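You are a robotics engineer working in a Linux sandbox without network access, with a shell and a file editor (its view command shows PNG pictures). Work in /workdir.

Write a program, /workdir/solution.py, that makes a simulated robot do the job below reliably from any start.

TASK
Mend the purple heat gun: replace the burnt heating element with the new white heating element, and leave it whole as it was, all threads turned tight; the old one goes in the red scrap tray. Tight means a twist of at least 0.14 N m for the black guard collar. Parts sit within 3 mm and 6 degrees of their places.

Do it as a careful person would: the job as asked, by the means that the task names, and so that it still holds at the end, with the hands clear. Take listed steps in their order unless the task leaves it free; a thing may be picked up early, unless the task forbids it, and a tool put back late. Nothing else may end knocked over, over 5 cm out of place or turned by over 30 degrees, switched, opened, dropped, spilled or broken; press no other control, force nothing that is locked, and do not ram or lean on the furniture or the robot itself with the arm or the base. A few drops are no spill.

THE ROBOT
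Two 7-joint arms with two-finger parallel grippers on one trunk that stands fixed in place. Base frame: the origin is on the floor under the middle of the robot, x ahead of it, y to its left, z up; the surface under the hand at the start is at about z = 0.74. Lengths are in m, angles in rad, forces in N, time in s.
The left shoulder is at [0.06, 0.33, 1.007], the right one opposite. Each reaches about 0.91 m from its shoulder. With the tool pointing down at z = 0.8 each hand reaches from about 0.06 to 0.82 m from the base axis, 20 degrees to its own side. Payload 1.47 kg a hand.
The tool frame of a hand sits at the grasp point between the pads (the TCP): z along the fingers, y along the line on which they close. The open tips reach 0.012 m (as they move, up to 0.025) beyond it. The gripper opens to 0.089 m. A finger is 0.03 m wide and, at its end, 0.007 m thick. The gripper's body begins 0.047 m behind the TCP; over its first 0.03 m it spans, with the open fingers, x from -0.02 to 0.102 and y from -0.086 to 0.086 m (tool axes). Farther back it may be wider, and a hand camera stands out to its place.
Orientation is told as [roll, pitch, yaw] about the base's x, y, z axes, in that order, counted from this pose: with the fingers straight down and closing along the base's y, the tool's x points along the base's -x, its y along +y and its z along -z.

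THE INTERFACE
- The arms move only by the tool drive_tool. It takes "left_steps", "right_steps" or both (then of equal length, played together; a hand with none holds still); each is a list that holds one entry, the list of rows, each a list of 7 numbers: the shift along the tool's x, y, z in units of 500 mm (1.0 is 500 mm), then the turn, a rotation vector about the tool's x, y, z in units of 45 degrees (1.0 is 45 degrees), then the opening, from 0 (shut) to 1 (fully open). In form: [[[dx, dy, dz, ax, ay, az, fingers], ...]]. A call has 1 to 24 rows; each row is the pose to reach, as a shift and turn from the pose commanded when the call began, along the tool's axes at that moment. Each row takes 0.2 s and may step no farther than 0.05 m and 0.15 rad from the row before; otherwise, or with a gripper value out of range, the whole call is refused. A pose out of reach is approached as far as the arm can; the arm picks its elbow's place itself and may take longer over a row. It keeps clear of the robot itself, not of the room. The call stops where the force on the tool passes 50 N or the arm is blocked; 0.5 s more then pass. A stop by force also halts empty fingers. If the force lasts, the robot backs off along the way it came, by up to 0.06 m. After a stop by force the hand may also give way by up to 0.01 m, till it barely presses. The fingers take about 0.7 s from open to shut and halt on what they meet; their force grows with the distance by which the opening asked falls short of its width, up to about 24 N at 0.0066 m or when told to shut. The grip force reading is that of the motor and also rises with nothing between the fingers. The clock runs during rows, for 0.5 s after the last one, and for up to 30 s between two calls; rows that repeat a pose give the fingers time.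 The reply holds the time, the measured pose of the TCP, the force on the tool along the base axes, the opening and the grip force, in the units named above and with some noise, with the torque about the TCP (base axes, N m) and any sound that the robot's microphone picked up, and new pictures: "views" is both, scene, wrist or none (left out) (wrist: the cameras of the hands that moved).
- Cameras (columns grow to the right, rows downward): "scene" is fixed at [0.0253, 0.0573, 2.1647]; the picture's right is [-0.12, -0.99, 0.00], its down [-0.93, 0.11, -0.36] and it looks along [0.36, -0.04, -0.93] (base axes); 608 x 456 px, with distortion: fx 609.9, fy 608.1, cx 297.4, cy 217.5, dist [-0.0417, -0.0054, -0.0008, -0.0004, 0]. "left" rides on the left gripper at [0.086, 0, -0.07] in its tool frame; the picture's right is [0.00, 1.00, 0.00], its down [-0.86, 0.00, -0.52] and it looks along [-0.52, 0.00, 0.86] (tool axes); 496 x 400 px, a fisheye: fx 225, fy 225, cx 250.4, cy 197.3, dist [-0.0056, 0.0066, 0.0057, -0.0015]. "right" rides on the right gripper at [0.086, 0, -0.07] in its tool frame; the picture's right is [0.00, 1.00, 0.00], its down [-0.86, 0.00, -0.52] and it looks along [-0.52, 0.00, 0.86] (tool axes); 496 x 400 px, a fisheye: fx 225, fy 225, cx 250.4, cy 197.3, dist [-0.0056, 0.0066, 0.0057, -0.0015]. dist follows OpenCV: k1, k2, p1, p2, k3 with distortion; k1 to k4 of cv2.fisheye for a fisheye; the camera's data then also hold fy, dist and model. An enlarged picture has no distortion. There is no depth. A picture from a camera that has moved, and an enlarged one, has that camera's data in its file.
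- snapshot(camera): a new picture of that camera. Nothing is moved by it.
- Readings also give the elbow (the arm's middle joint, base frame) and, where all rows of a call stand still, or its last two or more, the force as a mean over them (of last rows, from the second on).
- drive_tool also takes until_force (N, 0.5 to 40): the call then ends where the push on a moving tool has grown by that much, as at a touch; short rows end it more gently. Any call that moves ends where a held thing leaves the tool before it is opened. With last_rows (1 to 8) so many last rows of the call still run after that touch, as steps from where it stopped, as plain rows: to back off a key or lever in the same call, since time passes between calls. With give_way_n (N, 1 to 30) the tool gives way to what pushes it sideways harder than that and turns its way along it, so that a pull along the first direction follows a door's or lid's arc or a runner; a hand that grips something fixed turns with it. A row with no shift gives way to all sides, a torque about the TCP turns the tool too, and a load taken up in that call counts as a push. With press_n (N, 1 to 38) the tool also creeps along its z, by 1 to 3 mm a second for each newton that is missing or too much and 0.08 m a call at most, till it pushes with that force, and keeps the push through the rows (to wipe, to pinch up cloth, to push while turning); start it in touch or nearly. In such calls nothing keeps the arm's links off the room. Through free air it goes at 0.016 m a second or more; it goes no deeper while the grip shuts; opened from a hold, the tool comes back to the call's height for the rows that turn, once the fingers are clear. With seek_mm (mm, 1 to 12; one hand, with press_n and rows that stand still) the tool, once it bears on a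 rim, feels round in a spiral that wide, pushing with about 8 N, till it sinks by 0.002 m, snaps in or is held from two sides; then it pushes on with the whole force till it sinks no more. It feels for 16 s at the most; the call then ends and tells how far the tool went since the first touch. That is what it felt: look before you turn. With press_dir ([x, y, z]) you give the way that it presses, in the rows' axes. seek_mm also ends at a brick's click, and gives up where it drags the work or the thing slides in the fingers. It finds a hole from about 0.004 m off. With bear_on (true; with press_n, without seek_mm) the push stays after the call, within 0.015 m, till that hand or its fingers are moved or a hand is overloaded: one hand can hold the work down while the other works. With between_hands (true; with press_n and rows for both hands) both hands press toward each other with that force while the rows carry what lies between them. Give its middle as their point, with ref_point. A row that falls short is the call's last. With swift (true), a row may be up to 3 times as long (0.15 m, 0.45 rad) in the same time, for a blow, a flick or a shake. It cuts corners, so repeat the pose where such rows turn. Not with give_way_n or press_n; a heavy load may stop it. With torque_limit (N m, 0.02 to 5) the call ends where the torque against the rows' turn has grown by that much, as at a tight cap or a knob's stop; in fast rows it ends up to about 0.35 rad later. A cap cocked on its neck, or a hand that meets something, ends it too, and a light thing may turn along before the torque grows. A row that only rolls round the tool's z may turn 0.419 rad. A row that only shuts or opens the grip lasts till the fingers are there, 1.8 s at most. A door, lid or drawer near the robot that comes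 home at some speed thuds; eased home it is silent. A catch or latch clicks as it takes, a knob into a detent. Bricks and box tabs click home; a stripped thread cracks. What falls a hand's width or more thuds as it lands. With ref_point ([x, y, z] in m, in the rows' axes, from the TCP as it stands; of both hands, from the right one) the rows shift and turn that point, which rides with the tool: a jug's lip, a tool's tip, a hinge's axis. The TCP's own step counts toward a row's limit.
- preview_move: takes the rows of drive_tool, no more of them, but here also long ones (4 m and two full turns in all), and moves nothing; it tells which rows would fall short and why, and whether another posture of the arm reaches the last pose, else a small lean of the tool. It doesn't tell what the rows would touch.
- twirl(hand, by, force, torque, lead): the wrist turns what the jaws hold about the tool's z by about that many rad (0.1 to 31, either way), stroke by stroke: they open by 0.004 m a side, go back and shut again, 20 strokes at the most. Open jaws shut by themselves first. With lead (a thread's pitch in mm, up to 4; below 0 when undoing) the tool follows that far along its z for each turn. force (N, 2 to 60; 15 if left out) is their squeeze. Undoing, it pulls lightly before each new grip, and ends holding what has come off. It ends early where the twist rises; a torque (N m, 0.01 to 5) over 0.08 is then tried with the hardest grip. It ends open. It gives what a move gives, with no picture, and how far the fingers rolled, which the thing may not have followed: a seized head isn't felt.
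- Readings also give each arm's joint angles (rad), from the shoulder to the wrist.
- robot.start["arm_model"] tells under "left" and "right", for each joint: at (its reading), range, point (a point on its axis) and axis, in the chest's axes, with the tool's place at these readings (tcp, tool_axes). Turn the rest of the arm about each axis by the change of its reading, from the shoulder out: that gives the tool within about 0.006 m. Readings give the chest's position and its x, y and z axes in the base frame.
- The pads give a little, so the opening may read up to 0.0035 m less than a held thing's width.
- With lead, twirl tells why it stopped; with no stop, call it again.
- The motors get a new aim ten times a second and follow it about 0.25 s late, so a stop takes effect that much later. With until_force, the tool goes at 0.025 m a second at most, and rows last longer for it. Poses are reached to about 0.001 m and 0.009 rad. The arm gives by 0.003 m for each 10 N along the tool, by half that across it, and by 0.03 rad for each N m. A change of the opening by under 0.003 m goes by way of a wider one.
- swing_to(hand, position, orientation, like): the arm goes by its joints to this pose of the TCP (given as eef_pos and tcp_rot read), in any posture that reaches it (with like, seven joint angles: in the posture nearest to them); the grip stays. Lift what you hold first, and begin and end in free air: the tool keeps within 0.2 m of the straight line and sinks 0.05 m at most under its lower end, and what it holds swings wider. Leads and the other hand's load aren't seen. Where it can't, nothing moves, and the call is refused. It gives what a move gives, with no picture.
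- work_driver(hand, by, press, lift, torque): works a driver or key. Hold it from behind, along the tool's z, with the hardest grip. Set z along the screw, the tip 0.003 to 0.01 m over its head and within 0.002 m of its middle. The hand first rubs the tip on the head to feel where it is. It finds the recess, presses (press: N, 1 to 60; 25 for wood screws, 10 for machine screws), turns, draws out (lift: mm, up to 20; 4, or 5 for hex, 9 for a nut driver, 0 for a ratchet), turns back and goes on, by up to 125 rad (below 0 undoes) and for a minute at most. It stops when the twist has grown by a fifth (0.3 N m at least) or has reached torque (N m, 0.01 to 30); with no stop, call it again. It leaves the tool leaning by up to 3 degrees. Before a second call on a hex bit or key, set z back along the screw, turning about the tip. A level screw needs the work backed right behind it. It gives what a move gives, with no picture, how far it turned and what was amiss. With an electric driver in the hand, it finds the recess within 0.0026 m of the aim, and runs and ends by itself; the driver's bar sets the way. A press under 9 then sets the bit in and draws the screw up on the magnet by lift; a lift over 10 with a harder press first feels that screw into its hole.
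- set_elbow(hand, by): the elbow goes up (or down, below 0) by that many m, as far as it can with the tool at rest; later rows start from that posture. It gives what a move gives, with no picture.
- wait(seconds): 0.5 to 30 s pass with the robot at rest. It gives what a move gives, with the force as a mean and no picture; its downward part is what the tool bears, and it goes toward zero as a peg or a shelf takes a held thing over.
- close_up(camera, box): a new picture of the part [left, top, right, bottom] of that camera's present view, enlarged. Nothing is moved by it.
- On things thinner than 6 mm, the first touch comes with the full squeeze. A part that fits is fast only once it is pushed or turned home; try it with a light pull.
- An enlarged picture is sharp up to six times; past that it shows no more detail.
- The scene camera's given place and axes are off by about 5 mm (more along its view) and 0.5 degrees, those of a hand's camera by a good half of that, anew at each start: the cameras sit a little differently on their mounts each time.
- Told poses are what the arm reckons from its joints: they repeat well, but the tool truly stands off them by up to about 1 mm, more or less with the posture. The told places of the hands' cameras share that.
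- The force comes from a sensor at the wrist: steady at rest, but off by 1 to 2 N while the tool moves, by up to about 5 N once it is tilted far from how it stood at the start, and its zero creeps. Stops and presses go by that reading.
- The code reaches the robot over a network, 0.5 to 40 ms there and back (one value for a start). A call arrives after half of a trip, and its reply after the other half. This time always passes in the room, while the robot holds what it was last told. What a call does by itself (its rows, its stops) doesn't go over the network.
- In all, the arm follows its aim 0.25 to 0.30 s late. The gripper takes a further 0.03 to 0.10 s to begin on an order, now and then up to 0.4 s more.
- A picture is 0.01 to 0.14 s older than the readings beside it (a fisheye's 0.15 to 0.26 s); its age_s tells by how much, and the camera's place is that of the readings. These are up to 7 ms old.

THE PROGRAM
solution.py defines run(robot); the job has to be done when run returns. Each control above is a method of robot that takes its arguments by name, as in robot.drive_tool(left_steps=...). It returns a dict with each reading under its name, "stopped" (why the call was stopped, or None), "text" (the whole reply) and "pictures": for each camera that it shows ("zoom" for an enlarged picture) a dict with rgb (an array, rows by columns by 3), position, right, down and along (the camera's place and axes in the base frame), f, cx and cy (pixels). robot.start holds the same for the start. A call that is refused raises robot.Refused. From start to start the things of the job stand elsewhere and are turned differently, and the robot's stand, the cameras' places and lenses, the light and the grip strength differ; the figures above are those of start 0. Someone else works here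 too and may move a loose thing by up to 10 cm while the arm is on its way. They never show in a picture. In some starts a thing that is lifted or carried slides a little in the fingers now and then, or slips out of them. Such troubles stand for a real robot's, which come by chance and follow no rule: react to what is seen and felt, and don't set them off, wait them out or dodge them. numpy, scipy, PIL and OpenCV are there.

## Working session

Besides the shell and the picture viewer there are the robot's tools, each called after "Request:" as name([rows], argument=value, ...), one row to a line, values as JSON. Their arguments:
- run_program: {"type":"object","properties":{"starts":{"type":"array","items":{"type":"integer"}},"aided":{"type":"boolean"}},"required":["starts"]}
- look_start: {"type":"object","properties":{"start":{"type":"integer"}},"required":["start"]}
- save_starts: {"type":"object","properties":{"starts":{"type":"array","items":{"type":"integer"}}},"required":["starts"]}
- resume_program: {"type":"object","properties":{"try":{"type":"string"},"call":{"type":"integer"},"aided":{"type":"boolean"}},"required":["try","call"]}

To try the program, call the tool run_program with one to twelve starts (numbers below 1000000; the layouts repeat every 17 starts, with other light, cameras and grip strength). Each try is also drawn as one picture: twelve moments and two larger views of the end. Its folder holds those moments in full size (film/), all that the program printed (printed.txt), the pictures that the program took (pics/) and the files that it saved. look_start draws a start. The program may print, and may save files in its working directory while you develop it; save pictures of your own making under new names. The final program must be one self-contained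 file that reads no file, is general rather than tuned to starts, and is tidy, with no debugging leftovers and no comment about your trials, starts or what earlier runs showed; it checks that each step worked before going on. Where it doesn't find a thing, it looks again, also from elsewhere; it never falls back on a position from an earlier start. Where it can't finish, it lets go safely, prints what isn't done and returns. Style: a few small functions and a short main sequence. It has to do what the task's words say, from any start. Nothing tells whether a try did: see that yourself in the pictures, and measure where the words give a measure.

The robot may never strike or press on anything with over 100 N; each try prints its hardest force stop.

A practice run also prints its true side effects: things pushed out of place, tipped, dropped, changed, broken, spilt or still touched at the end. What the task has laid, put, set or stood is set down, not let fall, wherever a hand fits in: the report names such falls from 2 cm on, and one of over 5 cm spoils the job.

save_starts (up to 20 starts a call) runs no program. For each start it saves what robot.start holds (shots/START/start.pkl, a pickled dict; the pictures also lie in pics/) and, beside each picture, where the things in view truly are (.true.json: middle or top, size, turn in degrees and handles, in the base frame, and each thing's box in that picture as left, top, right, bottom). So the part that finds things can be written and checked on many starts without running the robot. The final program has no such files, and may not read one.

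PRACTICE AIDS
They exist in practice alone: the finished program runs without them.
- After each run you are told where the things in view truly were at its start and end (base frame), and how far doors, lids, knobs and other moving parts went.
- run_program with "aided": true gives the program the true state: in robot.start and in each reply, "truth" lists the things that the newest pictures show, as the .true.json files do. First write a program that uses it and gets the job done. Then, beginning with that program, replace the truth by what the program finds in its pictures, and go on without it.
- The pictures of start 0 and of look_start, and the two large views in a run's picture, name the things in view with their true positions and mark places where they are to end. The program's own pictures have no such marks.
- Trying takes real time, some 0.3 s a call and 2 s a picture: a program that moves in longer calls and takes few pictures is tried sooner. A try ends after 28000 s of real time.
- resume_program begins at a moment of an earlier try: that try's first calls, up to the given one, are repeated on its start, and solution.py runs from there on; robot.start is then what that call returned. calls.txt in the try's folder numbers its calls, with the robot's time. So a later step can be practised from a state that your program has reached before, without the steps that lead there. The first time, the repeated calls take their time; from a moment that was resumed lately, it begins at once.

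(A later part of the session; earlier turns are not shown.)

View /workdir/dev/m0.png

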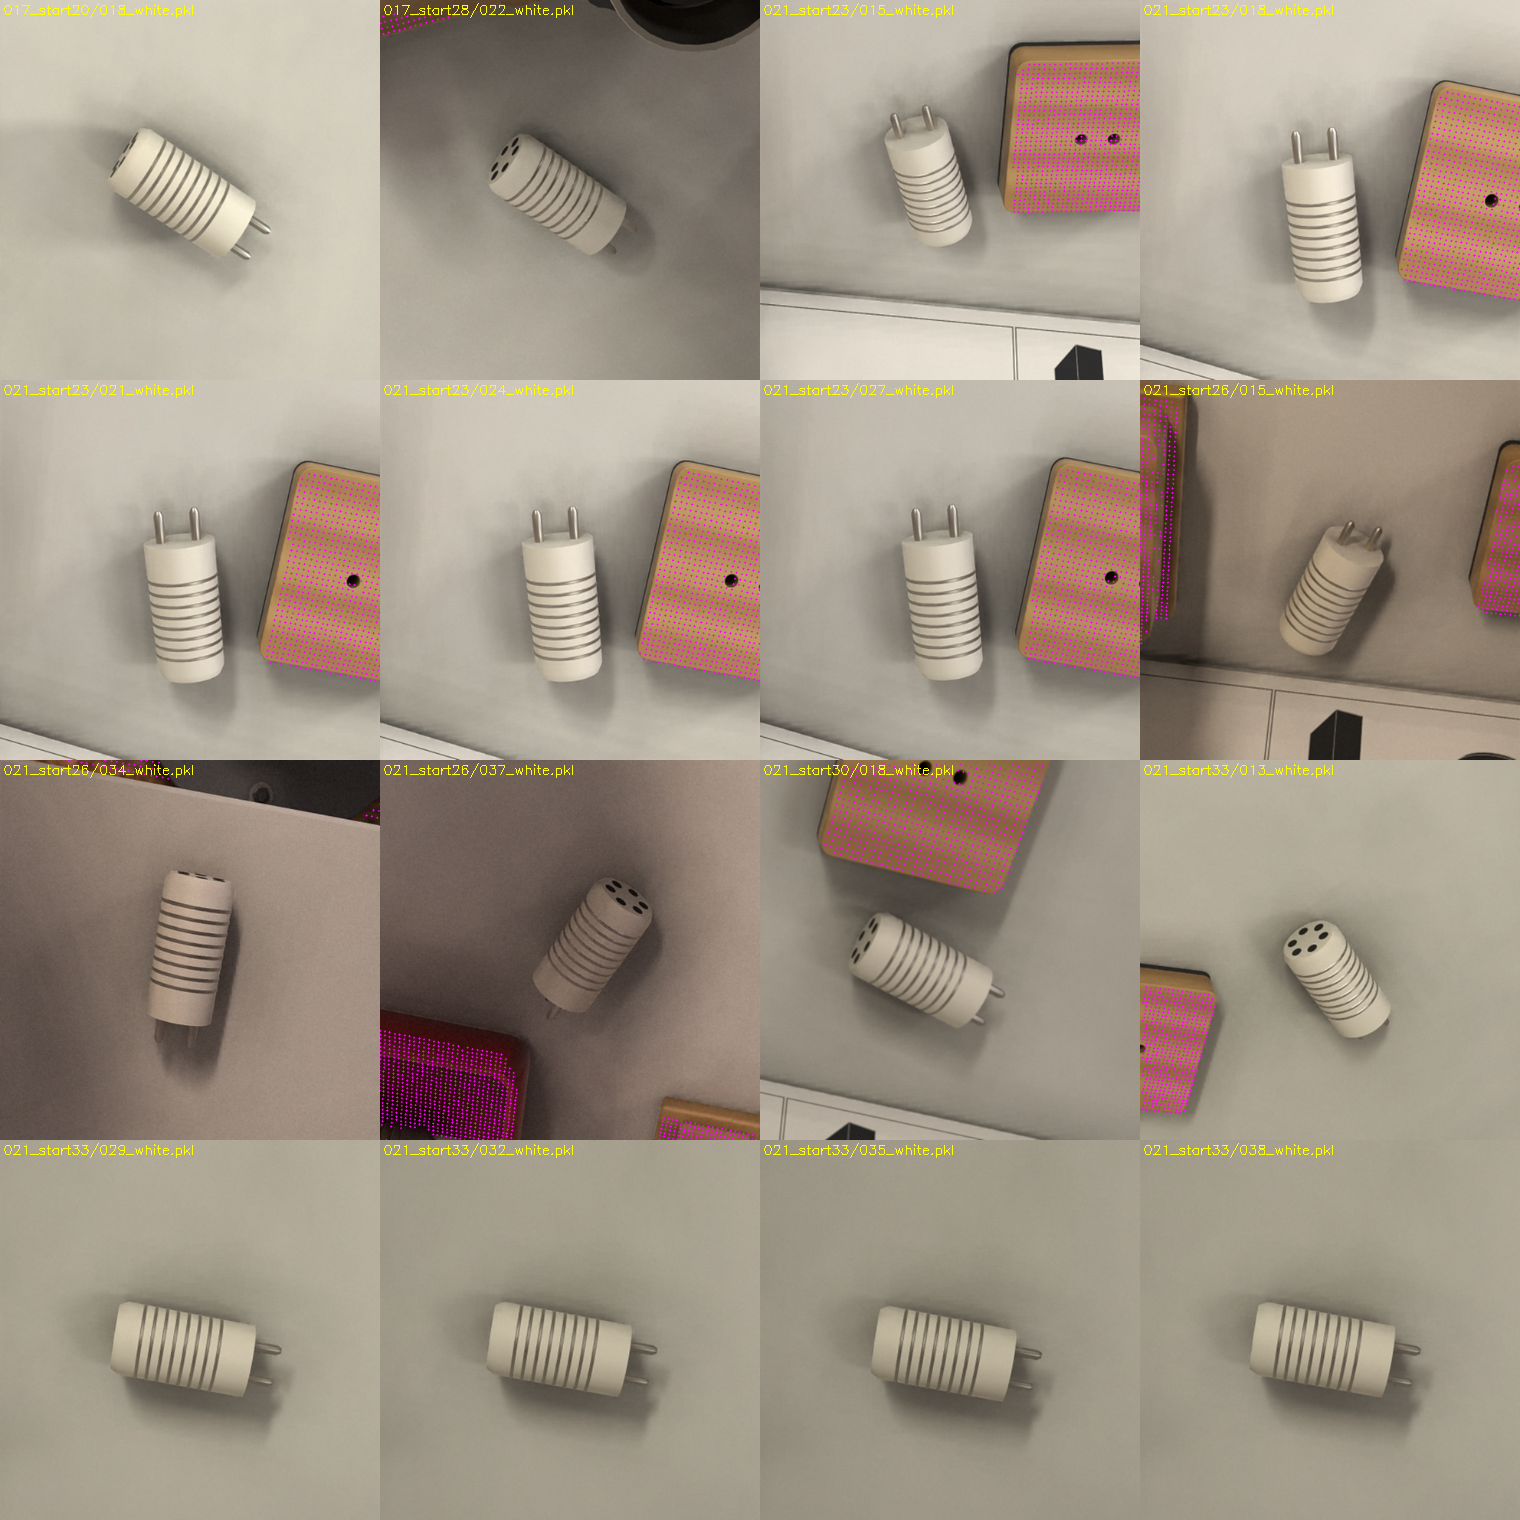

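Request:
run_program(starts=[23,33,34,35,36,38,39,41], aided=true)

```text
start 23: the program ran to its end; ended at 872 s after 476 calls; force stops 0; side effects: none; picture: runs/022_start23/film.png
truly, at the start (base frame, m): steel nozzle tube middle [0.545, -0.03, 0.899], turned -90.0 degrees; white heating element middle [0.552, 0.113, 0.753], turned 106.0 degrees; black guard collar middle [0.545, -0.03, 0.87], turned -90.0 degrees; burnt heating element middle [0.545, -0.03, 0.89], turned -90.0 degrees; red scrap tray top [0.535, -0.325, 0.744], turned -90.0 degrees; purple heat gun middle [0.545, -0.087, 0.81], turned -90.0 degrees; spares block middle [0.535, 0.18, 0.749], turned -90.0 degrees
truly, at the end (base frame, m): steel nozzle tube middle [0.546, -0.031, 0.899], turned 46.0 degrees; white heating element middle [0.546, -0.031, 0.89], turned 90.0 degrees; black guard collar middle [0.546, -0.031, 0.87], turned -128.0 degrees; burnt heating element middle [0.535, -0.3, 0.757], turned 180.0 degrees; red scrap tray top [0.535, -0.325, 0.744], turned -90.0 degrees; red scrap tray middle [0.535, -0.325, 0.757], turned -90.0 degrees
TROUBLE ('the element has come loose',) refit_tube call 294
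Trouble: the element has come loose

start 33: the program ran to its end; ended at 707 s after 431 calls; force stops 0; side effects: none; picture: runs/022_start33/film.png
truly, at the start (base frame, m): steel nozzle tube middle [0.645, -0.03, 0.899], turned -90.0 degrees; white heating element middle [0.592, 0.27, 0.753], turned -44.0 degrees; black guard collar middle [0.645, -0.03, 0.87], turned -90.0 degrees; burnt heating element middle [0.645, -0.03, 0.89], turned -90.0 degrees; red scrap tray top [0.635, -0.325, 0.744], turned -90.0 degrees; purple heat gun middle [0.645, -0.087, 0.81], turned -90.0 degrees
truly, at the end (base frame, m): steel nozzle tube middle [0.645, -0.03, 0.899], turned -130.0 degrees; white heating element middle [0.646, -0.03, 0.889], turned 90.0 degrees; black guard collar middle [0.475, 0.091, 0.755], turned -94.0 degrees; burnt heating element middle [0.635, -0.316, 0.757], turned -179.0 degrees; red scrap tray top [0.635, -0.325, 0.744], turned -90.0 degrees
TROUBLE ('the element has come loose',) refit_tube call 249
Trouble: the element has come loose
TROUBLE ('the white element sticks in the gun',) draw_off<pick<fetch<plug_in<refit_tube call 284
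Trouble: the white element sticks in the gun
TROUBLE ('the element has come loose',) refit_tube call 332
Trouble: the element has come loose
TROUBLE ('the white element sticks in the gun',) draw_off<pick<fetch<plug_in<refit_tube call 368
Trouble: the white element sticks in the gun
TROUBLE ('the element has come loose',) refit_tube call 429
Trouble: the element has come loose
Not done: put the tube back; screw the collar on tight

start 34: the program ran to its end; ended at 522 s after 247 calls; force stops 0; side effects: none; picture: runs/022_start34/film.png
truly, at the start (base frame, m): steel nozzle tube middle [0.595, -0.08, 0.899], turned -90.0 degrees; white heating element middle [0.503, -0.054, 0.753], turned -177.0 degrees; black guard collar middle [0.595, -0.08, 0.87], turned -90.0 degrees; red scrap tray top [0.585, -0.375, 0.744], turned -90.0 degrees; purple heat gun middle [0.595, -0.137, 0.81], turned -90.0 degrees; red scrap tray middle [0.585, -0.375, 0.757], turned -90.0 degrees
truly, at the end (base frame, m): steel nozzle tube middle [0.595, -0.081, 0.899], turned -110.0 degrees; white heating element middle [0.596, -0.081, 0.89], turned 90.0 degrees; black guard collar middle [0.596, -0.081, 0.87], turned -120.0 degrees; burnt heating element middle [0.581, -0.361, 0.757], turned -179.0 degrees; red scrap tray top [0.585, -0.375, 0.744], turned -90.0 degrees; red scrap tray middle [0.585, -0.375, 0.757], turned -90.0 degrees

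start 35: the program ran to its end; ended at 587 s after 305 calls; force stops 1, the hardest at 55 N; side effects: hg nozzle on the floor; picture: runs/022_start35/film.png
truly, at the start (base frame, m): steel nozzle tube middle [0.545, 0.02, 0.899], turned -90.0 degrees; white heating element middle [0.429, -0.053, 0.753], turned -174.0 degrees; black guard collar middle [0.545, 0.02, 0.87], turned -90.0 degrees; burnt heating element middle [0.545, 0.02, 0.89], turned -90.0 degrees; red scrap tray top [0.535, -0.275, 0.744], turned -90.0 degrees; purple heat gun middle [0.545, -0.036, 0.81], turned -90.0 degrees; spares block middle [0.535, 0.23, 0.749], turned -90.0 degrees; red scrap tray middle [0.535, -0.275, 0.757], turned -90.0 degrees
truly, at the end (base frame, m): steel nozzle tube middle [0.18, -0.206, 0.033], turned -106.0 degrees; white heating element middle [0.546, 0.019, 0.89], turned 90.0 degrees; black guard collar middle [0.377, 0.21, 0.755], turned 99.0 degrees; burnt heating element middle [0.536, -0.262, 0.757], turned -180.0 degrees; red scrap tray top [0.535, -0.275, 0.744], turned -90.0 degrees; red scrap tray middle [0.535, -0.275, 0.757], turned -90.0 degrees
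TROUBLE ('the left hand does not reach [0.529 0.023 0.954]',) settle<insert<put_on<refit_tube call 230
Trouble: the left hand does not reach [0.529 0.023 0.954]
TROUBLE ('something is in the way of the left hand',) lower<travel<set_down<put_aside<free_hands<recover call 235
Trouble: something is in the way of the left hand
TROUBLE ('something is in the way of the left hand',) lower<travel<set_down<put_aside<free_hands<recover call 240
Trouble: something is in the way of the left hand
TROUBLE ('the tube slipped out of the fingers',) lose<lower<travel<set_down<put_aside<free_hands<reco call 245
Trouble: the tube slipped out of the fingers
TROUBLE ('the left hand was stopped: stopped in row 3 (left hand): the force on the tool passed its limit at 55 N (the readings are from after the stop); the commanded pose is now the measured one',) travel<pick<fetch<put_on<refit_tube call 300
Trouble: the left hand was stopped: stopped in row 3 (left hand): the force on the tool passed its limit at 55 N (the readings are from after the stop); the commanded pose is now the measured one
Not done: put the tube back; screw the collar on tight
TROUBLE ('the left hand does not reach [ 0.53  -0.004  0.926]',) fingers<free_hands call 301
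Trouble: the left hand does not reach [ 0.53  -0.004  0.926]

start 36: the program ran to its end; ended at 546 s after 282 calls; force stops 0; side effects: none; picture: runs/022_start36/film.png
truly, at the start (base frame, m): steel nozzle tube middle [0.545, 0.07, 0.899], turned -90.0 degrees; white heating element middle [0.359, 0.208, 0.753], turned 89.0 degrees; black guard collar middle [0.545, 0.07, 0.87], turned -90.0 degrees; burnt heating element middle [0.545, 0.07, 0.89], turned -90.0 degrees; red scrap tray top [0.535, -0.225, 0.744], turned -90.0 degrees; purple heat gun middle [0.545, 0.013, 0.81], turned -90.0 degrees; red scrap tray middle [0.535, -0.225, 0.757], turned -90.0 degrees; spares block middle [0.535, 0.28, 0.749], turned -90.0 degrees
truly, at the end (base frame, m): steel nozzle tube middle [0.545, 0.069, 0.899], turned -67.0 degrees; white heating element middle [0.545, 0.069, 0.89], turned 89.0 degrees; black guard collar middle [0.545, 0.069, 0.87], turned 85.0 degrees; burnt heating element middle [0.534, -0.202, 0.757], turned -180.0 degrees; red scrap tray top [0.535, -0.225, 0.744], turned -90.0 degrees; spares block middle [0.535, 0.28, 0.749], turned -90.0 degrees

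start 38: the program ran to its end; ended at 609 s after 313 calls; force stops 0; side effects: none; picture: runs/022_start38/film.png
truly, at the start (base frame, m): steel nozzle tube middle [0.495, -0.08, 0.899], turned -90.0 degrees; white heating element middle [0.387, -0.164, 0.753], turned -82.0 degrees; black guard collar middle [0.495, -0.08, 0.87], turned -90.0 degrees; burnt heating element middle [0.495, -0.08, 0.89], turned -90.0 degrees; red scrap tray top [0.485, -0.375, 0.744], turned -90.0 degrees; purple heat gun middle [0.495, -0.137, 0.81], turned -90.0 degrees; red scrap tray middle [0.485, -0.375, 0.757], turned -90.0 degrees; heat gun leaflet middle [0.688, 0.071, 0.873], turned -91.0 degrees; spares block middle [0.485, 0.13, 0.749], turned -90.0 degrees
truly, at the end (base frame, m): steel nozzle tube middle [0.496, -0.08, 0.899], turned -124.0 degrees; white heating element middle [0.495, -0.081, 0.89], turned 93.0 degrees; black guard collar middle [0.495, -0.081, 0.87], turned -132.0 degrees; burnt heating element middle [0.484, -0.367, 0.757], turned 180.0 degrees; red scrap tray top [0.485, -0.375, 0.744], turned -90.0 degrees; red scrap tray middle [0.485, -0.375, 0.757], turned -90.0 degrees
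TROUBLE ('the burnt element sticks in the gun',) draw_off<pick<fetch<scrap call 151
Trouble: the burnt element sticks in the gun
TROUBLE ('the burnt element sticks in the gun',) draw_off<pick<fetch<scrap call 166
Trouble: the burnt element sticks in the gun
TROUBLE ('the burnt element sticks in the gun',) draw_off<pick<fetch<scrap call 181
Trouble: the burnt element sticks in the gun

start 39: the program ran to its end; ended at 767 s after 364 calls; force stops 0; side effects: none; picture: runs/022_start39/film.png
truly, at the start (base frame, m): steel nozzle tube middle [0.545, -0.03, 0.899], turned -90.0 degrees; white heating element middle [0.438, -0.104, 0.753], turned 20.0 degrees; black guard collar middle [0.545, -0.03, 0.87], turned -90.0 degrees; burnt heating element middle [0.545, -0.03, 0.89], turned -90.0 degrees; red scrap tray top [0.535, -0.325, 0.744], turned -90.0 degrees; purple heat gun middle [0.545, -0.087, 0.81], turned -90.0 degrees; red scrap tray middle [0.535, -0.325, 0.757], turned -90.0 degrees
truly, at the end (base frame, m): steel nozzle tube middle [0.545, -0.031, 0.899], turned -115.0 degrees; white heating element middle [0.546, -0.031, 0.89], turned 90.0 degrees; black guard collar middle [0.546, -0.031, 0.87], turned -130.0 degrees; burnt heating element middle [0.532, -0.307, 0.757], turned -180.0 degrees; red scrap tray top [0.535, -0.325, 0.744], turned -90.0 degrees; red scrap tray middle [0.535, -0.325, 0.757], turned -90.0 degrees
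TROUBLE ('the collar is not screwed home',) lose<refit_collar call 270
Trouble: the collar is not screwed home

start 41: the program ran to its end; ended at 584 s after 284 calls; force stops 0; side effects: none; picture: runs/022_start41/film.png
truly, at the start (base frame, m): steel nozzle tube middle [0.595, -0.03, 0.899], turned -90.0 degrees; white heating element middle [0.671, 0.193, 0.753], turned 47.0 degrees; black guard collar middle [0.595, -0.03, 0.87], turned -90.0 degrees; burnt heating element middle [0.595, -0.03, 0.89], turned -90.0 degrees; red scrap tray top [0.585, -0.325, 0.744], turned -90.0 degrees; purple heat gun middle [0.595, -0.086, 0.81], turned -90.0 degrees
truly, at the end (base frame, m): steel nozzle tube middle [0.595, -0.031, 0.899], turned -112.0 degrees; white heating element middle [0.595, -0.031, 0.89], turned 90.0 degrees; black guard collar middle [0.595, -0.031, 0.87], turned -118.0 degrees; burnt heating element middle [0.583, -0.313, 0.757], turned 180.0 degrees; red scrap tray top [0.585, -0.325, 0.744], turned -90.0 degrees; red scrap tray middle [0.585, -0.325, 0.757], turned -90.0 degrees
TROUBLE ('the burnt element sticks in the gun',) draw_off<pick<fetch<scrap call 144
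Trouble: the burnt element sticks in the gun
```

```bash
cd /workdir; ls runs | tail -9; sed -n '/== step 5/,$p' runs/022_start33/log.txt | cut -c1-230 | head -130
```

```text
021_start33
022_start23
022_start33
022_start34
022_start35
022_start36
022_start38
022_start39
022_start41
== step 5 plug in the white element call 159 t 319.5
   travel r [ 0.477 -0.116  0.818] [ 0.    0.96 -1.58] 8s [-0.4  0.4  0.6  2.3  1.2  0.8 -2.5] pick<fetch<plug_in
023 t329 r white  1.57 [0.477, -0.0916, 0.7537] d[ 0.2 -1.3 -1.3] [89.5  0.  -3.8] err [ 1.  -1.6  0.7] tilt 90 yaw 0.0 | 2s confirm<pick<fetch<plug_in
   grasp r white element [0.4768, -0.1175, 0.768] [-0.    0.96 -1.58] open 0.026 load 1.0 room 0.0200 clutter 488
024 t340 r white  1.24 [0.4777, -0.0907, 0.7829] d[ 1.   0.4 -1.5] [ 0.4 -0.7  0.1] err [ 0.7 -0.7 -0.1] tilt 90 yaw 0.0 | 2s measure_hold<plug_in
   travel r [ 0.661 -0.03   0.96 ] [ 0.   -0.61  0.06] 12s [ 0.1  0.4  0.5  1.8 -0.9  0.6 -2.1] plug_in
025 t351 r socket 1.79 [0.6446, -0.0311, 0.8695] d[-1.9 -0.6 -0.5] [-0.   0.  -0.1]  | 0s plug_in
   aim [0.6288, -0.0331, 0.9158] [ 0.01  -0.624  0.057]
026 t353 r white  1.21 [0.645, -0.0325, 0.9183] d[ 0.8 -1.  -0.8] [-0.1 -0.2  0.3] err [ 1.  -0.5 -0.7] tilt 1 yaw 90.0 | 1s measure_hold<insert<plug_in
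   aim [0.6279, -0.032, 0.9166] [ 0.009 -0.628  0.053]
   touch True r [0.6282, -0.0318, 0.9271] open 0.026 insert<plug_in
   touch True r [0.6274, -0.0313, 0.9272] open 0.026 insert<plug_in
   touch True r [0.6277, -0.0329, 0.9273] open 0.026 insert<plug_in
   touch True r [0.6278, -0.0307, 0.9271] open 0.026 insert<plug_in
   >> 370.5 right ['heard: snap'] touch<insert<plug_in
   touch True r [0.6293, -0.0316, 0.9167] open 0.026 insert<plug_in
   touch True r [0.6296, -0.0315, 0.9164] open 0.026 plug_in
== step 6 put the tube back call 198 t 378.6
   travel r [ 0.646 -0.031  0.985] [ 0.    0.   -0.13] 2s [ 0.2  0.8  0.6  0.9 -0.4  1.5 -2.4] over_gun<sight<put_on<refit_tube
027 t381 r white  0.86 [0.6455, -0.0309, 0.8895] d[-1.  -0.3  0. ] [-0.  0.  0.] err [ 0.5 -0.9 -0.5] tilt 0 yaw 90.0 | 1s sight<put_on<refit_tube
   travel r [0.477 0.    0.84 ] [0.   0.   0.07] 6s [ 0.   0.4  0.7  2.  -0.4  0.9 -2.3] pick<fetch<put_on<refit_tube
028 t388 r tube 1.69 [0.477, 0.0006, 0.7727] d[ 0.2  0.3 -2.3] [-0.  0.  0.] err [ 1.  -0.4 -0.3] tilt 0 yaw -88.0 | 1s confirm<pick<fetch<put_on<refit_tube
   grasp r tube [0.477, 0.0006, 0.7897] [-0.   -0.01  0.08] open 0.0328 load 0.9 room 0.0200 clutter 488
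   travel r [ 0.645 -0.031  0.985] [ 0.    0.   -0.13] 9s [ 0.4  0.7  0.1  1.  -0.   1.5 -2.5] over_gun<put_on<refit_tube
029 t405 r tube 1.36 [0.6476, -0.032, 0.9511] d[  0.9  -0.  -17.6] [-0.  -0.3  0. ] err [ 1.6 -1.  -0.9] tilt 1 yaw -108.0 | 1s measure_hold<insert<put_on<refit_tube
   aim [0.644, -0.0303, 0.9338] [-0.003 -0.    -0.124]
   touch True r [0.6443, -0.0301, 0.9373] open 0.0319 insert<put_on<refit_tube
   touch True r [0.6439, -0.0303, 0.9374] open 0.0319 insert<put_on<refit_tube
   touch True r [0.6438, -0.0306, 0.9375] open 0.0319 insert<put_on<refit_tube
   touch True r [0.6444, -0.0298, 0.9371] open 0.0319 insert<put_on<refit_tube
   touch True r [0.6446, -0.03, 0.9372] open 0.0319 insert<put_on<refit_tube
   touch True r [0.6435, -0.0308, 0.9375] open 0.0319 insert<put_on<refit_tube
   >> 434.9 right ['heard: pop'] touch<insert<put_on<refit_tube
   touch True r [0.643, -0.0291, 0.9374] open 0.0319 insert<put_on<refit_tube
   touch True r [0.6446, -0.031, 0.9373] open 0.0319 insert<put_on<refit_tube
   touch True r [0.6446, -0.0298, 0.9334] open 0.0319 insert<put_on<refit_tube
   travel r [ 0.645 -0.031  0.985] [ 0.    0.   -0.13] 4s [ 0.4  0.7  0.   1.  -0.   1.5 -2.5] over_gun<sight<refit_tube
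030 t447 r tube 1.37 [0.646, -0.0307, 0.8984] d[ 0.5  0.2 -0.6] [-0.  0.  0.] err [ 1.  -0.7 -0.6] tilt 0 yaw -109.0 | 1s sight<refit_tube
TROUBLE ('the element has come loose',) refit_tube call 249
Trouble: the element has come loose
== step 6 put the tube back call 249 t 446.8
   travel r [ 0.646 -0.031  0.965] [ 0.    0.   -0.13] 2s [ 0.4  0.7  0.1  1.  -0.   1.4 -2.5] pick<take_off<refit_tube
031 t451 r tube 1.55 [0.6455, -0.0307, 0.899] d[-0.5 -0.1  0.6] [0.1 0.9 0. ] err [ 0.5 -0.7  0. ] tilt 0 yaw -109.0 | 0s confirm<pick<take_off<refit_tube
   grasp r tube [0.6455, -0.0307, 0.916] [ 0.   -0.01 -0.13] open 0.0319 load 0.8 room -0.0214 clutter 488
   travel r [ 0.476 -0.059  0.83 ] [ 0.   -0.02 -0.2 ] 9s [ 0.5  0.3  0.1  2.1 -0.   0.7 -2.3] set_down<put_aside<take_off<refit_tube
032 t470 r tube 1.61 [0.4768, -0.0598, 0.8128] d[ 1.   0.6 -0.1] [-0.4 -0.7  0. ] err [ 1.8 -0.8 -0.2] tilt 1 yaw -114.0 | 1s measure_hold<set_down<put_aside<take_off<refit_tube
   touch True r [0.4755, -0.0595, 0.7901] open 0.0319 set_down<put_aside<take_off<refit_tube
   travel r [ 0.636 -0.031  0.965] [ 0.   -0.61  0.  ] 8s [ 0.5  0.3  0.   1.9 -0.6  0.5 -2.1] pick<fetch<plug_in<refit_tube
033 t490 r white  0.95 [0.6466, -0.0304, 0.8872] d[ 1.1  0.5 -2.3] [ 0.2 -2.4 -0. ] err [ 1.6 -0.4 -1.8] tilt 0 yaw 90.0 | 1s confirm<pick<fetch<plug_in<refit_tube
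   >> 494.7 right ['heard: snap'] fingers<grasp<pick<fetch<plug_in<refit_tube
   grasp r white element [0.6373, -0.0303, 0.9131] [ 0.   -0.62  0.  ] open 0.026 load 1.0 room -0.0240 clutter 488
TROUBLE ('the white element sticks in the gun',) draw_off<pick<fetch<plug_in<refit_tube call 284
Trouble: the white element sticks in the gun
== step 6 put the tube back call 287 t 503.1
   travel r [ 0.646 -0.031  0.985] [ 0.    0.   -0.13] 2s [ 0.4  0.7  0.1  1.  -0.1  1.5 -2.5] over_gun<sight<put_on<refit_tube
034 t505 r white  0.85 [0.6453, -0.0305, 0.8895] d[-0.7  0.1  0. ] [-0.  0.  0.] err [ 0.3 -0.5 -0.5] tilt 0 yaw 91.0 | 1s sight<put_on<refit_tube
   travel r [ 0.476 -0.06   0.84 ] [ 0.    0.   -0.02] 6s [ 0.4  0.3  0.2  2.1 -0.1  0.8 -2.5] pick<fetch<put_on<refit_tube
035 t513 r tube 1.52 [0.4762, -0.06, 0.7726] d[ 0.  -0.3 -2.4] [-0.  0.  0.] err [ 1.2 -1.  -0.4] tilt 0 yaw -114.0 | 1s confirm<pick<fetch<put_on<refit_tube
   grasp r tube [0.4762, -0.06, 0.7896] [-0.    0.   -0.02] open 0.0323 load 0.5 room 0.0200 clutter 488
   travel r [ 0.645 -0.031  0.985] [ 0.    0.   -0.13] 6s [ 0.4  0.7  0.2  1.  -0.1  1.5 -2.5] over_gun<put_on<refit_tube
036 t524 r tube 1.61 [0.6463, -0.0304, 0.9688] d[-0.2 -0.2  0.2] [-0.1  0.2 -0. ] err [ 1.3 -0.4 -0.2] tilt 0 yaw -119.0 | 1s measure_hold<insert<put_on<refit_tube
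   aim [0.6455, -0.0304, 0.9158] [ 0.001 -0.002 -0.126]
   touch True r [0.6457, -0.0303, 0.9192] open 0.0323 insert<put_on<refit_tube
   touch True r [0.6452, -0.03, 0.9196] open 0.0323 insert<put_on<refit_tube
   touch True r [0.6457, -0.0308, 0.9194] open 0.0323 insert<put_on<refit_tube
   touch True r [0.6456, -0.0297, 0.9194] open 0.0323 insert<put_on<refit_tube
   touch True r [0.6462, -0.0305, 0.9188] open 0.0323 insert<put_on<refit_tube
   touch True r [0.6449, -0.0306, 0.9193] open 0.0323 insert<put_on<refit_tube
   >> 554.3 right ['heard: pop'] touch<insert<put_on<refit_tube
   touch True r [0.645, -0.0294, 0.9194] open 0.0323 insert<put_on<refit_tube
   touch True r [0.6466, -0.0308, 0.9155] open 0.0323 insert<put_on<refit_tube
   travel r [ 0.645 -0.031  0.985] [ 0.    0.   -0.13] 4s [ 0.4  0.7  0.1  1.  -0.1  1.4 -2.5] over_gun<sight<refit_tube
037 t563 r tube 1.33 [0.6463, -0.0309, 0.8985] d[ 1.  -0.3 -0.5] [-0.  0.  0.] err [ 1.3 -0.9 -0.5] tilt 0 yaw -120.0 | 1s sight<refit_tube
TROUBLE ('the element has come loose',) refit_tube call 332
Trouble: the element has come loose
== step 6 put the tube back call 332 t 562.9
   travel r [ 0.646 -0.031  0.965] [ 0.    0.   -0.13] 2s [ 0.4  0.7  0.1  1.  -0.1  1.4 -2.5] pick<take_off<refit_tube
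038 t567 r tube 1.51 [0.6457, -0.0308, 0.8986] d[-0.7  0.   0.2] [0.2 0.8 0. ] err [ 0.7 -0.8 -0.4] tilt 0 yaw -120.0 | 1s confirm<pick<take_off<refit_tube
   grasp r tube [0.6457, -0.0308, 0.9156] [ 0.    0.   -0.13] open 0.0323 load 0.7 room -0.0213 clutter 488
   travel r [ 0.477 -0.06   0.83 ] [ 0.   -0.01 -0.2 ] 10s [ 0.4  0.3  0.2  2.1 -0.1  0.7 -2.3] set_down<put_aside<take_off<refit_tube
039 t586 r tube 1.61 [0.4769, -0.0609, 0.8124] d[ 0.5 -0.4 -0. ] [-0.1 -0.6  0. ] err [ 1.9 -0.9 -0.6] tilt 1 yaw -124.0 | 1s measure_hold<set_down<put_aside<take_off<refit_tube
   touch True r [0.4762, -0.0595, 0.7894] open 0.0323 set_down<put_aside<take_off<refit_tube
   travel r [ 0.636 -0.031  0.965] [ 0.   -0.61  0.  ] 8s [ 0.4  0.3  0.1  1.9 -0.7  0.5 -2.1] pick<fetch<plug_in<refit_tube
040 t605 r white  1.01 [0.647, -0.0306, 0.8872] d[ 1.7 -0.  -2.3] [-0.  -2.3 -0. ] err [ 2.  -0.6 -1.8] tilt 0 yaw 90.0 | 1s confirm<pick<fetch<plug_in<refit_tube
   >> 612.4 right ['heard: snap'] fingers<grasp<pick<fetch<plug_in<refit_tube
   grasp r white element [0.6378, -0.0306, 0.9131] [ 0.   -0.62  0.  ] open 0.026 load 1.0 room -0.0240 clutter 488
TROUBLE ('the white element sticks in the gun',) draw_off<pick<fetch<plug_in<refit_tube call 368
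Trouble: the white element sticks in the gun
== step 6 put the tube back call 371 t 621.2
   travel r [ 0.646 -0.031  0.985] [ 0.    0.   -0.13] 2s [ 0.3  0.7  0.3  0.9 -0.2  1.5 -2.5] over_gun<sight<put_on<refit_tube
041 t623 r white  0.74 [0.6463, -0.0297, 0.8895] d[-0.1  1.2  0. ] [-0.  0.  0.] err [ 0.3  0.3 -0.5] tilt 0 yaw 90.0 | 1s sight<put_on<refit_tube
   travel r [ 0.476 -0.06   0.84 ] [ 0.    0.   -0.02] 6s [ 0.2  0.3  0.3  2.1 -0.1  0.8 -2.5] pick<fetch<put_on<refit_tube
042 t631 r tube 1.55 [0.4765, -0.06, 0.7723] d[ 0.1 -0.2 -2.7] [-0.  0.  0.] err [ 1.5 -1.  -0.7] tilt 0 yaw -124.0 | 1s confirm<pick<fetch<put_on<refit_tube
   grasp r tube [0.4765, -0.06, 0.7893] [ 0.01  0.   -0.03] open 0.0328 load 0.3 room 0.0200 clutter 488
   travel r [ 0.646 -0.03   0.985] [ 0.    0.   -0.13] 5s [ 0.3  0.7  0.3  0.9 -0.2  1.5 -2.5] over_gun<put_on<refit_tube
043 t645 r tube 1.60 [0.6474, -0.03, 0.9687] d[ 0.3 -0.1  0.6] [ 0.2  0.1 -0. ] err [ 1.4 -1.  -0.3] tilt 0 yaw -129.0 | 1s measure_hold<insert<put_on<refit_tube
   aim [0.6456, -0.0298, 0.9157] [ 0.004 -0.002 -0.126]
   touch True r [0.646, -0.0305, 0.9197] open 0.0328 insert<put_on<refit_tube
   touch True r [0.645, -0.0298, 0.9195] open 0.0328 insert<put_on<refit_tube
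   touch True r [0.6461, -0.0304, 0.9192] open 0.0328 insert<put_on<refit_tube
   touch True r [0.6465, -0.0286, 0.9195] open 0.0328 insert<put_on<refit_tube
   touch True r [0.6471, -0.0295, 0.9198] open 0.0328 insert<put_on<refit_tube
   touch True r [0.6449, -0.0299, 0.9197] open 0.0328 insert<put_on<refit_tube
   touch True r [0.6452, -0.0291, 0.9194] open 0.0328 insert<put_on<refit_tube
   touch True r [0.6463, -0.0289, 0.9195] open 0.0328 insert<put_on<refit_tube
044 t681 r tube 1.63 [0.646, -0.0287, 0.9711] d[ 0.3 -0.4 -0. ] [-0.1  0.1  0. ] err [ 2.  -0.7  0.1] tilt 0 yaw -129.0 | 1s measure_hold<insert<put_on<refit_tube
   aim [0.6454, -0.0294, 0.9157] [ 0.005 -0.003 -0.126]
   >> 693.1 right ['heard: pop'] touch<insert<put_on<refit_tube
   touch True r [0.6448, -0.0297, 0.9196] open 0.0328 insert<put_on<refit_tube
   touch True r [0.6461, -0.0302, 0.9155] open 0.0328 insert<put_on<refit_tube
   travel r [ 0.646 -0.03   0.985] [ 0.    0.   -0.13] 4s [ 0.3  0.7  0.3  0.9 -0.2  1.5 -2.5] over_gun<sight<refit_tube
045 t702 r tube 1.37 [0.6472, -0.0304, 0.8987] d[ 0.9 -0.8 -0.3] [-0.  0.  0.] err [ 2.2 -0.4 -0.3] tilt 0 yaw -130.0 | 1s sight<refit_tube
TROUBLE ('the element has come loose',) refit_tube call 429
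Trouble: the element has come loose
Not done: put the tube back; screw the collar on tight
```

```bash
cd /workdir; sed -n '/== step 6/,$p' runs/022_start35/log.txt | cut -c1-250 | head -90
```

```text
== step 6 put the tube back call 210 t 421.7
   travel l [0.546 0.02  0.985] [0.   0.   0.03] 104s [ 0.3  0.4  0.3  1.5 -0.1  1.3 -2.5] over_gun<sight<put_on<refit_tube
039 t428 l white  0.84 [0.5448, 0.0212, 0.8895] d[-0.8  0.9  0. ] [-0.  0.  0.] err [ 0.8  0.2 -0.5] tilt 0 yaw 89.0 | 1s sight<put_on<refit_tube
   travel l [0.376 0.06  0.841] [ 0.    0.   -0.11] 6s [ 0.3  0.   0.4  2.4 -0.   0.7 -2.5] pick<fetch<put_on<refit_tube
040 t436 l tube 1.84 [0.3758, 0.0599, 0.7729] d[-0.4  0.1 -2.1] [-0.  0.  0.] err [-0.2 -0.1 -0.1] tilt 0 yaw -80.0 | 1s confirm<pick<fetch<put_on<refit_tube
   grasp l tube [0.3758, 0.0599, 0.7899] [-0.   0.  -0.1] open 0.0316 load -0.0 room 0.0200 clutter 384
   >> 448.7 left ['heard: pop'] travel<over_gun<put_on<refit_tube
   travel l [0.545 0.021 0.985] [0.   0.   0.03] 5s [ 0.3  0.4  0.3  1.5 -0.1  1.3 -2.5] over_gun<put_on<refit_tube
041 t449 l tube 0.48 [0.5391, 0.0204, 0.9555] d[ -5.8  -0.4 -13.4] [  0.3 -10.1   0. ] err [ 4.1 -0.6 21.5] tilt 18 yaw -74.0 | 1s measure_hold<insert<put_on<refit_tube
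042 t449 l tube 0.99 [0.5618, 0.0194, 0.9882] d[16.9 -1.3 19.3] [ 1.3 16.7 -0. ] err [26.8 -0.6 54.2] tilt 19 yaw -74.0 | 1s measure_hold<insert<put_on<refit_tube
   aim [0.5289, 0.0228, 0.8914] [ 0.006 -0.291  0.021]
TROUBLE ('the left hand does not reach [0.529 0.023 0.954]',) settle<insert<put_on<refit_tube call 230
Trouble: the left hand does not reach [0.529 0.023 0.954]
TROUBLE ('something is in the way of the left hand',) lower<travel<set_down<put_aside<free_hands<recover call 235
   travel l [0.359 0.059 0.805] [ 0.   -0.29  0.2 ] 9s [ 0.3 -0.   0.5  2.6 -0.5  0.5 -1.7] set_down<put_aside<free_hands<recover
Trouble: something is in the way of the left hand
TROUBLE ('something is in the way of the left hand',) lower<travel<set_down<put_aside<free_hands<recover call 240
   travel l [ 0.359 -0.061  0.805] [ 0.   -0.29  0.2 ] 10s [ 0.5  0.3  0.5  2.2 -0.7  0.7 -1.4] set_down<put_aside<free_hands<recover
Trouble: something is in the way of the left hand
   >> 478.3 left ['heard: thud', 'stopped in row 2 (left hand): the held thing left the tool'] lower<travel<set_down<put_aside<free_hands<recover
TROUBLE ('the tube slipped out of the fingers',) lose<lower<travel<set_down<put_aside<free_hands<reco call 245
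   travel l [ 0.359 -0.181  0.805] [ 0.   -0.29  0.2 ] 7s [ 0.7  0.5  0.6  1.7 -0.6  1.  -1.4] set_down<put_aside<free_hands<recover
Trouble: the tube slipped out of the fingers
   travel r [ 0.375 -0.18   1.025] [ 0.    0.   -0.16] 65s [ 0.2 -0.5  0.2  2.3  0.1  1.3 -2.6] search<recover
043 t490 r tube 0.79 [0.2513, -0.0814, 0.76] d[-123.5   98.5  -15. ] [-154.    89.6  -26. ] err [ 71.3 124.6 727. ] tilt 0 yaw -106.0 | 4s spy<search<recover
044 t490 r tube 0.82 [0.2513, -0.0696, 0.7569] d[ -0.1  11.8 -18.1] [-149.9   89.7  -30.1] err [ 71.3 136.4 723.9] tilt 0 yaw -106.0 | 3s spy<search<recover
045 t490 r tube 0.69 [0.2723, -0.1803, 0.7544] d[ -0.6  -0.5 -20.6] [-82.9 -45.2 -85. ] err [ 92.3  25.7 721.4] tilt 0 yaw -106.0 | 3s spy<search<recover
   travel r [ 0.385 -0.12   1.025] [ 0.    0.   -0.03] 11s [ 0.3 -0.3  0.3  2.2  0.1  1.3 -2.6] search<recover
046 t501 r tube 0.82 [0.3179, -0.0278, 0.7601] d[-66.9  92.2 -14.9] [  6.3 -88.    6.3] err [137.9 178.2 727.1] tilt 0 yaw -106.0 | 3s spy<search<recover
047 t501 r tube 0.83 [0.3178, -0.0079, 0.7616] d[ -0.1  19.9 -13.4] [  6.2 -87.9   6.2] err [137.8 198.1 728.6] tilt 0 yaw -106.0 | 3s spy<search<recover
048 t501 r tube 0.86 [0.2522, -0.1321, 0.7544] d[ -0.1   1.2 -20.6] [-168.5   88.1  -11.6] err [ 72.2  73.9 721.4] tilt 0 yaw -106.0 | 3s spy<search<recover
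   travel r [ 0.385 -0.36   1.025] [ 0.    0.   -0.69] 11s [-0.  -0.5 -0.1  2.4 -0.   1.3 -2.5] search<recover
049 t512 r tube 0.86 [0.2548, -0.294, 0.7622] d[-130.    66.   -12.8] [-178.7   85.    -1.3] err [ 74.8 -88.  729.2] tilt 0 yaw -106.0 | 4s spy<search<recover
050 t512 r tube 0.83 [0.2539, -0.2942, 0.7619] d[ -0.9  -0.2 -13.1] [-176.   85.   -4.] err [ 73.9 -88.2 728.9] tilt 0 yaw -106.0 | 3s spy<search<recover
051 t512 r tube 0.77 [0.254, -0.3529, 0.7589] d[ -0.8   1.5 -16.1] [-178.    85.1   -2. ] err [  74.  -146.9  725.9] tilt 0 yaw -106.0 | 3s spy<search<recover
   travel r [ 0.605 -0.12   1.025] [ 0.    0.   -0.23] 12s [ 0.2  0.4  0.2  1.4 -0.1  1.4 -2.5] search<recover
052 t524 r tube 0.88 [0.5235, -0.007, 0.7544] d[-81.3 113.  -20.6] [177.6  85.3   2.4] err [343.5 199.  721.4] tilt 0 yaw -106.0 | 4s spy<search<recover
053 t524 r tube 0.94 [0.5237, -0.0065, 0.7544] d[  0.2   0.5 -20.6] [-177.7   85.7   -2.3] err [343.7 199.5 721.4] tilt 0 yaw -106.0 | 3s spy<search<recover
== step 6 put the tube back call 265 t 524.5
   travel r [0.535 0.021 0.965] [ 0.   -0.61  0.  ] 4s [ 0.5  0.2  0.2  2.  -0.8  0.6 -1.8] pick<fetch<plug_in<refit_tube
054 t537 r white  0.92 [0.5475, 0.0209, 0.8975] d[ 2.7 -0.2  8. ] [ 0.1 -6.   0. ] err [-2.5  1.9  2.5] tilt 11 yaw 90.0 | 1s confirm<pick<fetch<plug_in<refit_tube
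   grasp r white element [0.539, 0.021, 0.9234] [-0.   -0.61  0.  ] open 0.0264 load 0.3 room -0.0211 clutter 2777
055 t548 r white  1.35 [0.5489, 0.0222, 0.9404] d[ 1.6  1.2 -2.2] [ 2.  -5.3 -0.2] err [-0.1  1.2  0.4] tilt 11 yaw 90.0 | 1s measure_hold<plug_in<refit_tube
   travel r [0.56  0.021 0.96 ] [ 0.   -0.61 -0.01] 6s [ 0.5  0.2  0.2  2.  -0.8  0.6 -1.9] plug_in<refit_tube
056 t554 r socket 1.83 [0.5434, 0.0209, 0.8701] d[-1.4 -0.3  0.1] [-0.   0.   0.3]  | 0s plug_in<refit_tube
   aim [0.5275, 0.019, 0.9152] [ 0.053 -0.804 -0.036]
057 t556 r white  1.40 [0.538, 0.0198, 0.9174] d[ 0.2  0.1 -0. ] [-0.1  0.1 -0.5] err [-0.   1.8  0.4] tilt 11 yaw 90.0 | 1s measure_hold<insert<plug_in<refit_tube
   aim [0.5274, 0.0188, 0.9152] [ 0.05  -0.803 -0.025]
   >> 562.2 right ['heard: snap'] touch<insert<plug_in<refit_tube
   touch True r [0.5277, 0.0191, 0.9153] open 0.0264 insert<plug_in<refit_tube
   touch True r [0.5278, 0.0191, 0.9153] open 0.0264 plug_in<refit_tube
   travel l [0.545 0.021 0.985] [0.   0.   0.03] 89s [ 0.3  0.4  0.3  1.5 -0.1  1.3 -2.5] over_gun<sight<put_on<refit_tube
058 t576 l white  0.84 [0.5441, 0.0198, 0.8895] d[-0.8 -1.4  0. ] [-0.  0.  0.] err [ 0.1  0.8 -0.5] tilt 0 yaw 91.0 | 1s sight<put_on<refit_tube
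   >> 579.9 left ['heard: pop', 'stops so far: 1, the hardest at 55 N', 'stopped in row 3 (left hand): the force on the tool passed its limit at 55 N (the readings are from after the stop)'] travel<pick<fetch<put_on<refit_tube
TROUBLE ('the left hand was stopped: stopped in row 3 (left hand): the force on the tool passed its limit at 55 N (the readings are from after the stop); the commanded pose is now the measured one',) travel<pick<fetch<put_on<refit_tube call 300
   travel l [ 0.524 -0.006  0.821] [0. 0. 0.] 2s [ 0.4  0.4  0.3  1.7 -0.2  1.1 -2.4] pick<fetch<put_on<refit_tube
Trouble: the left hand was stopped: stopped in row 3 (left hand): the force on the tool passed its limit at 55 N (the readings are from after the stop); the commanded pose is now the measured one
Not done: put the tube back; screw the collar on tight
   >> 580.9 left ['heard: snap', 'stops so far: 1, the hardest at 55 N'] fingers<free_hands
TROUBLE ('the left hand does not reach [ 0.53  -0.004  0.926]',) fingers<free_hands call 301
Trouble: the left hand does not reach [ 0.53  -0.004  0.926]
   >> 582.6 left ['stops so far: 1, the hardest at 55 N'] rise<home
   >> 583.6 left ['stops so far: 1, the hardest at 55 N'] rise<home
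   >> 585.8 left ['stops so far: 1, the hardest at 55 N'] swing<home
   >> 587.1 left ['stops so far: 1, the hardest at 55 N'] swing<home
```

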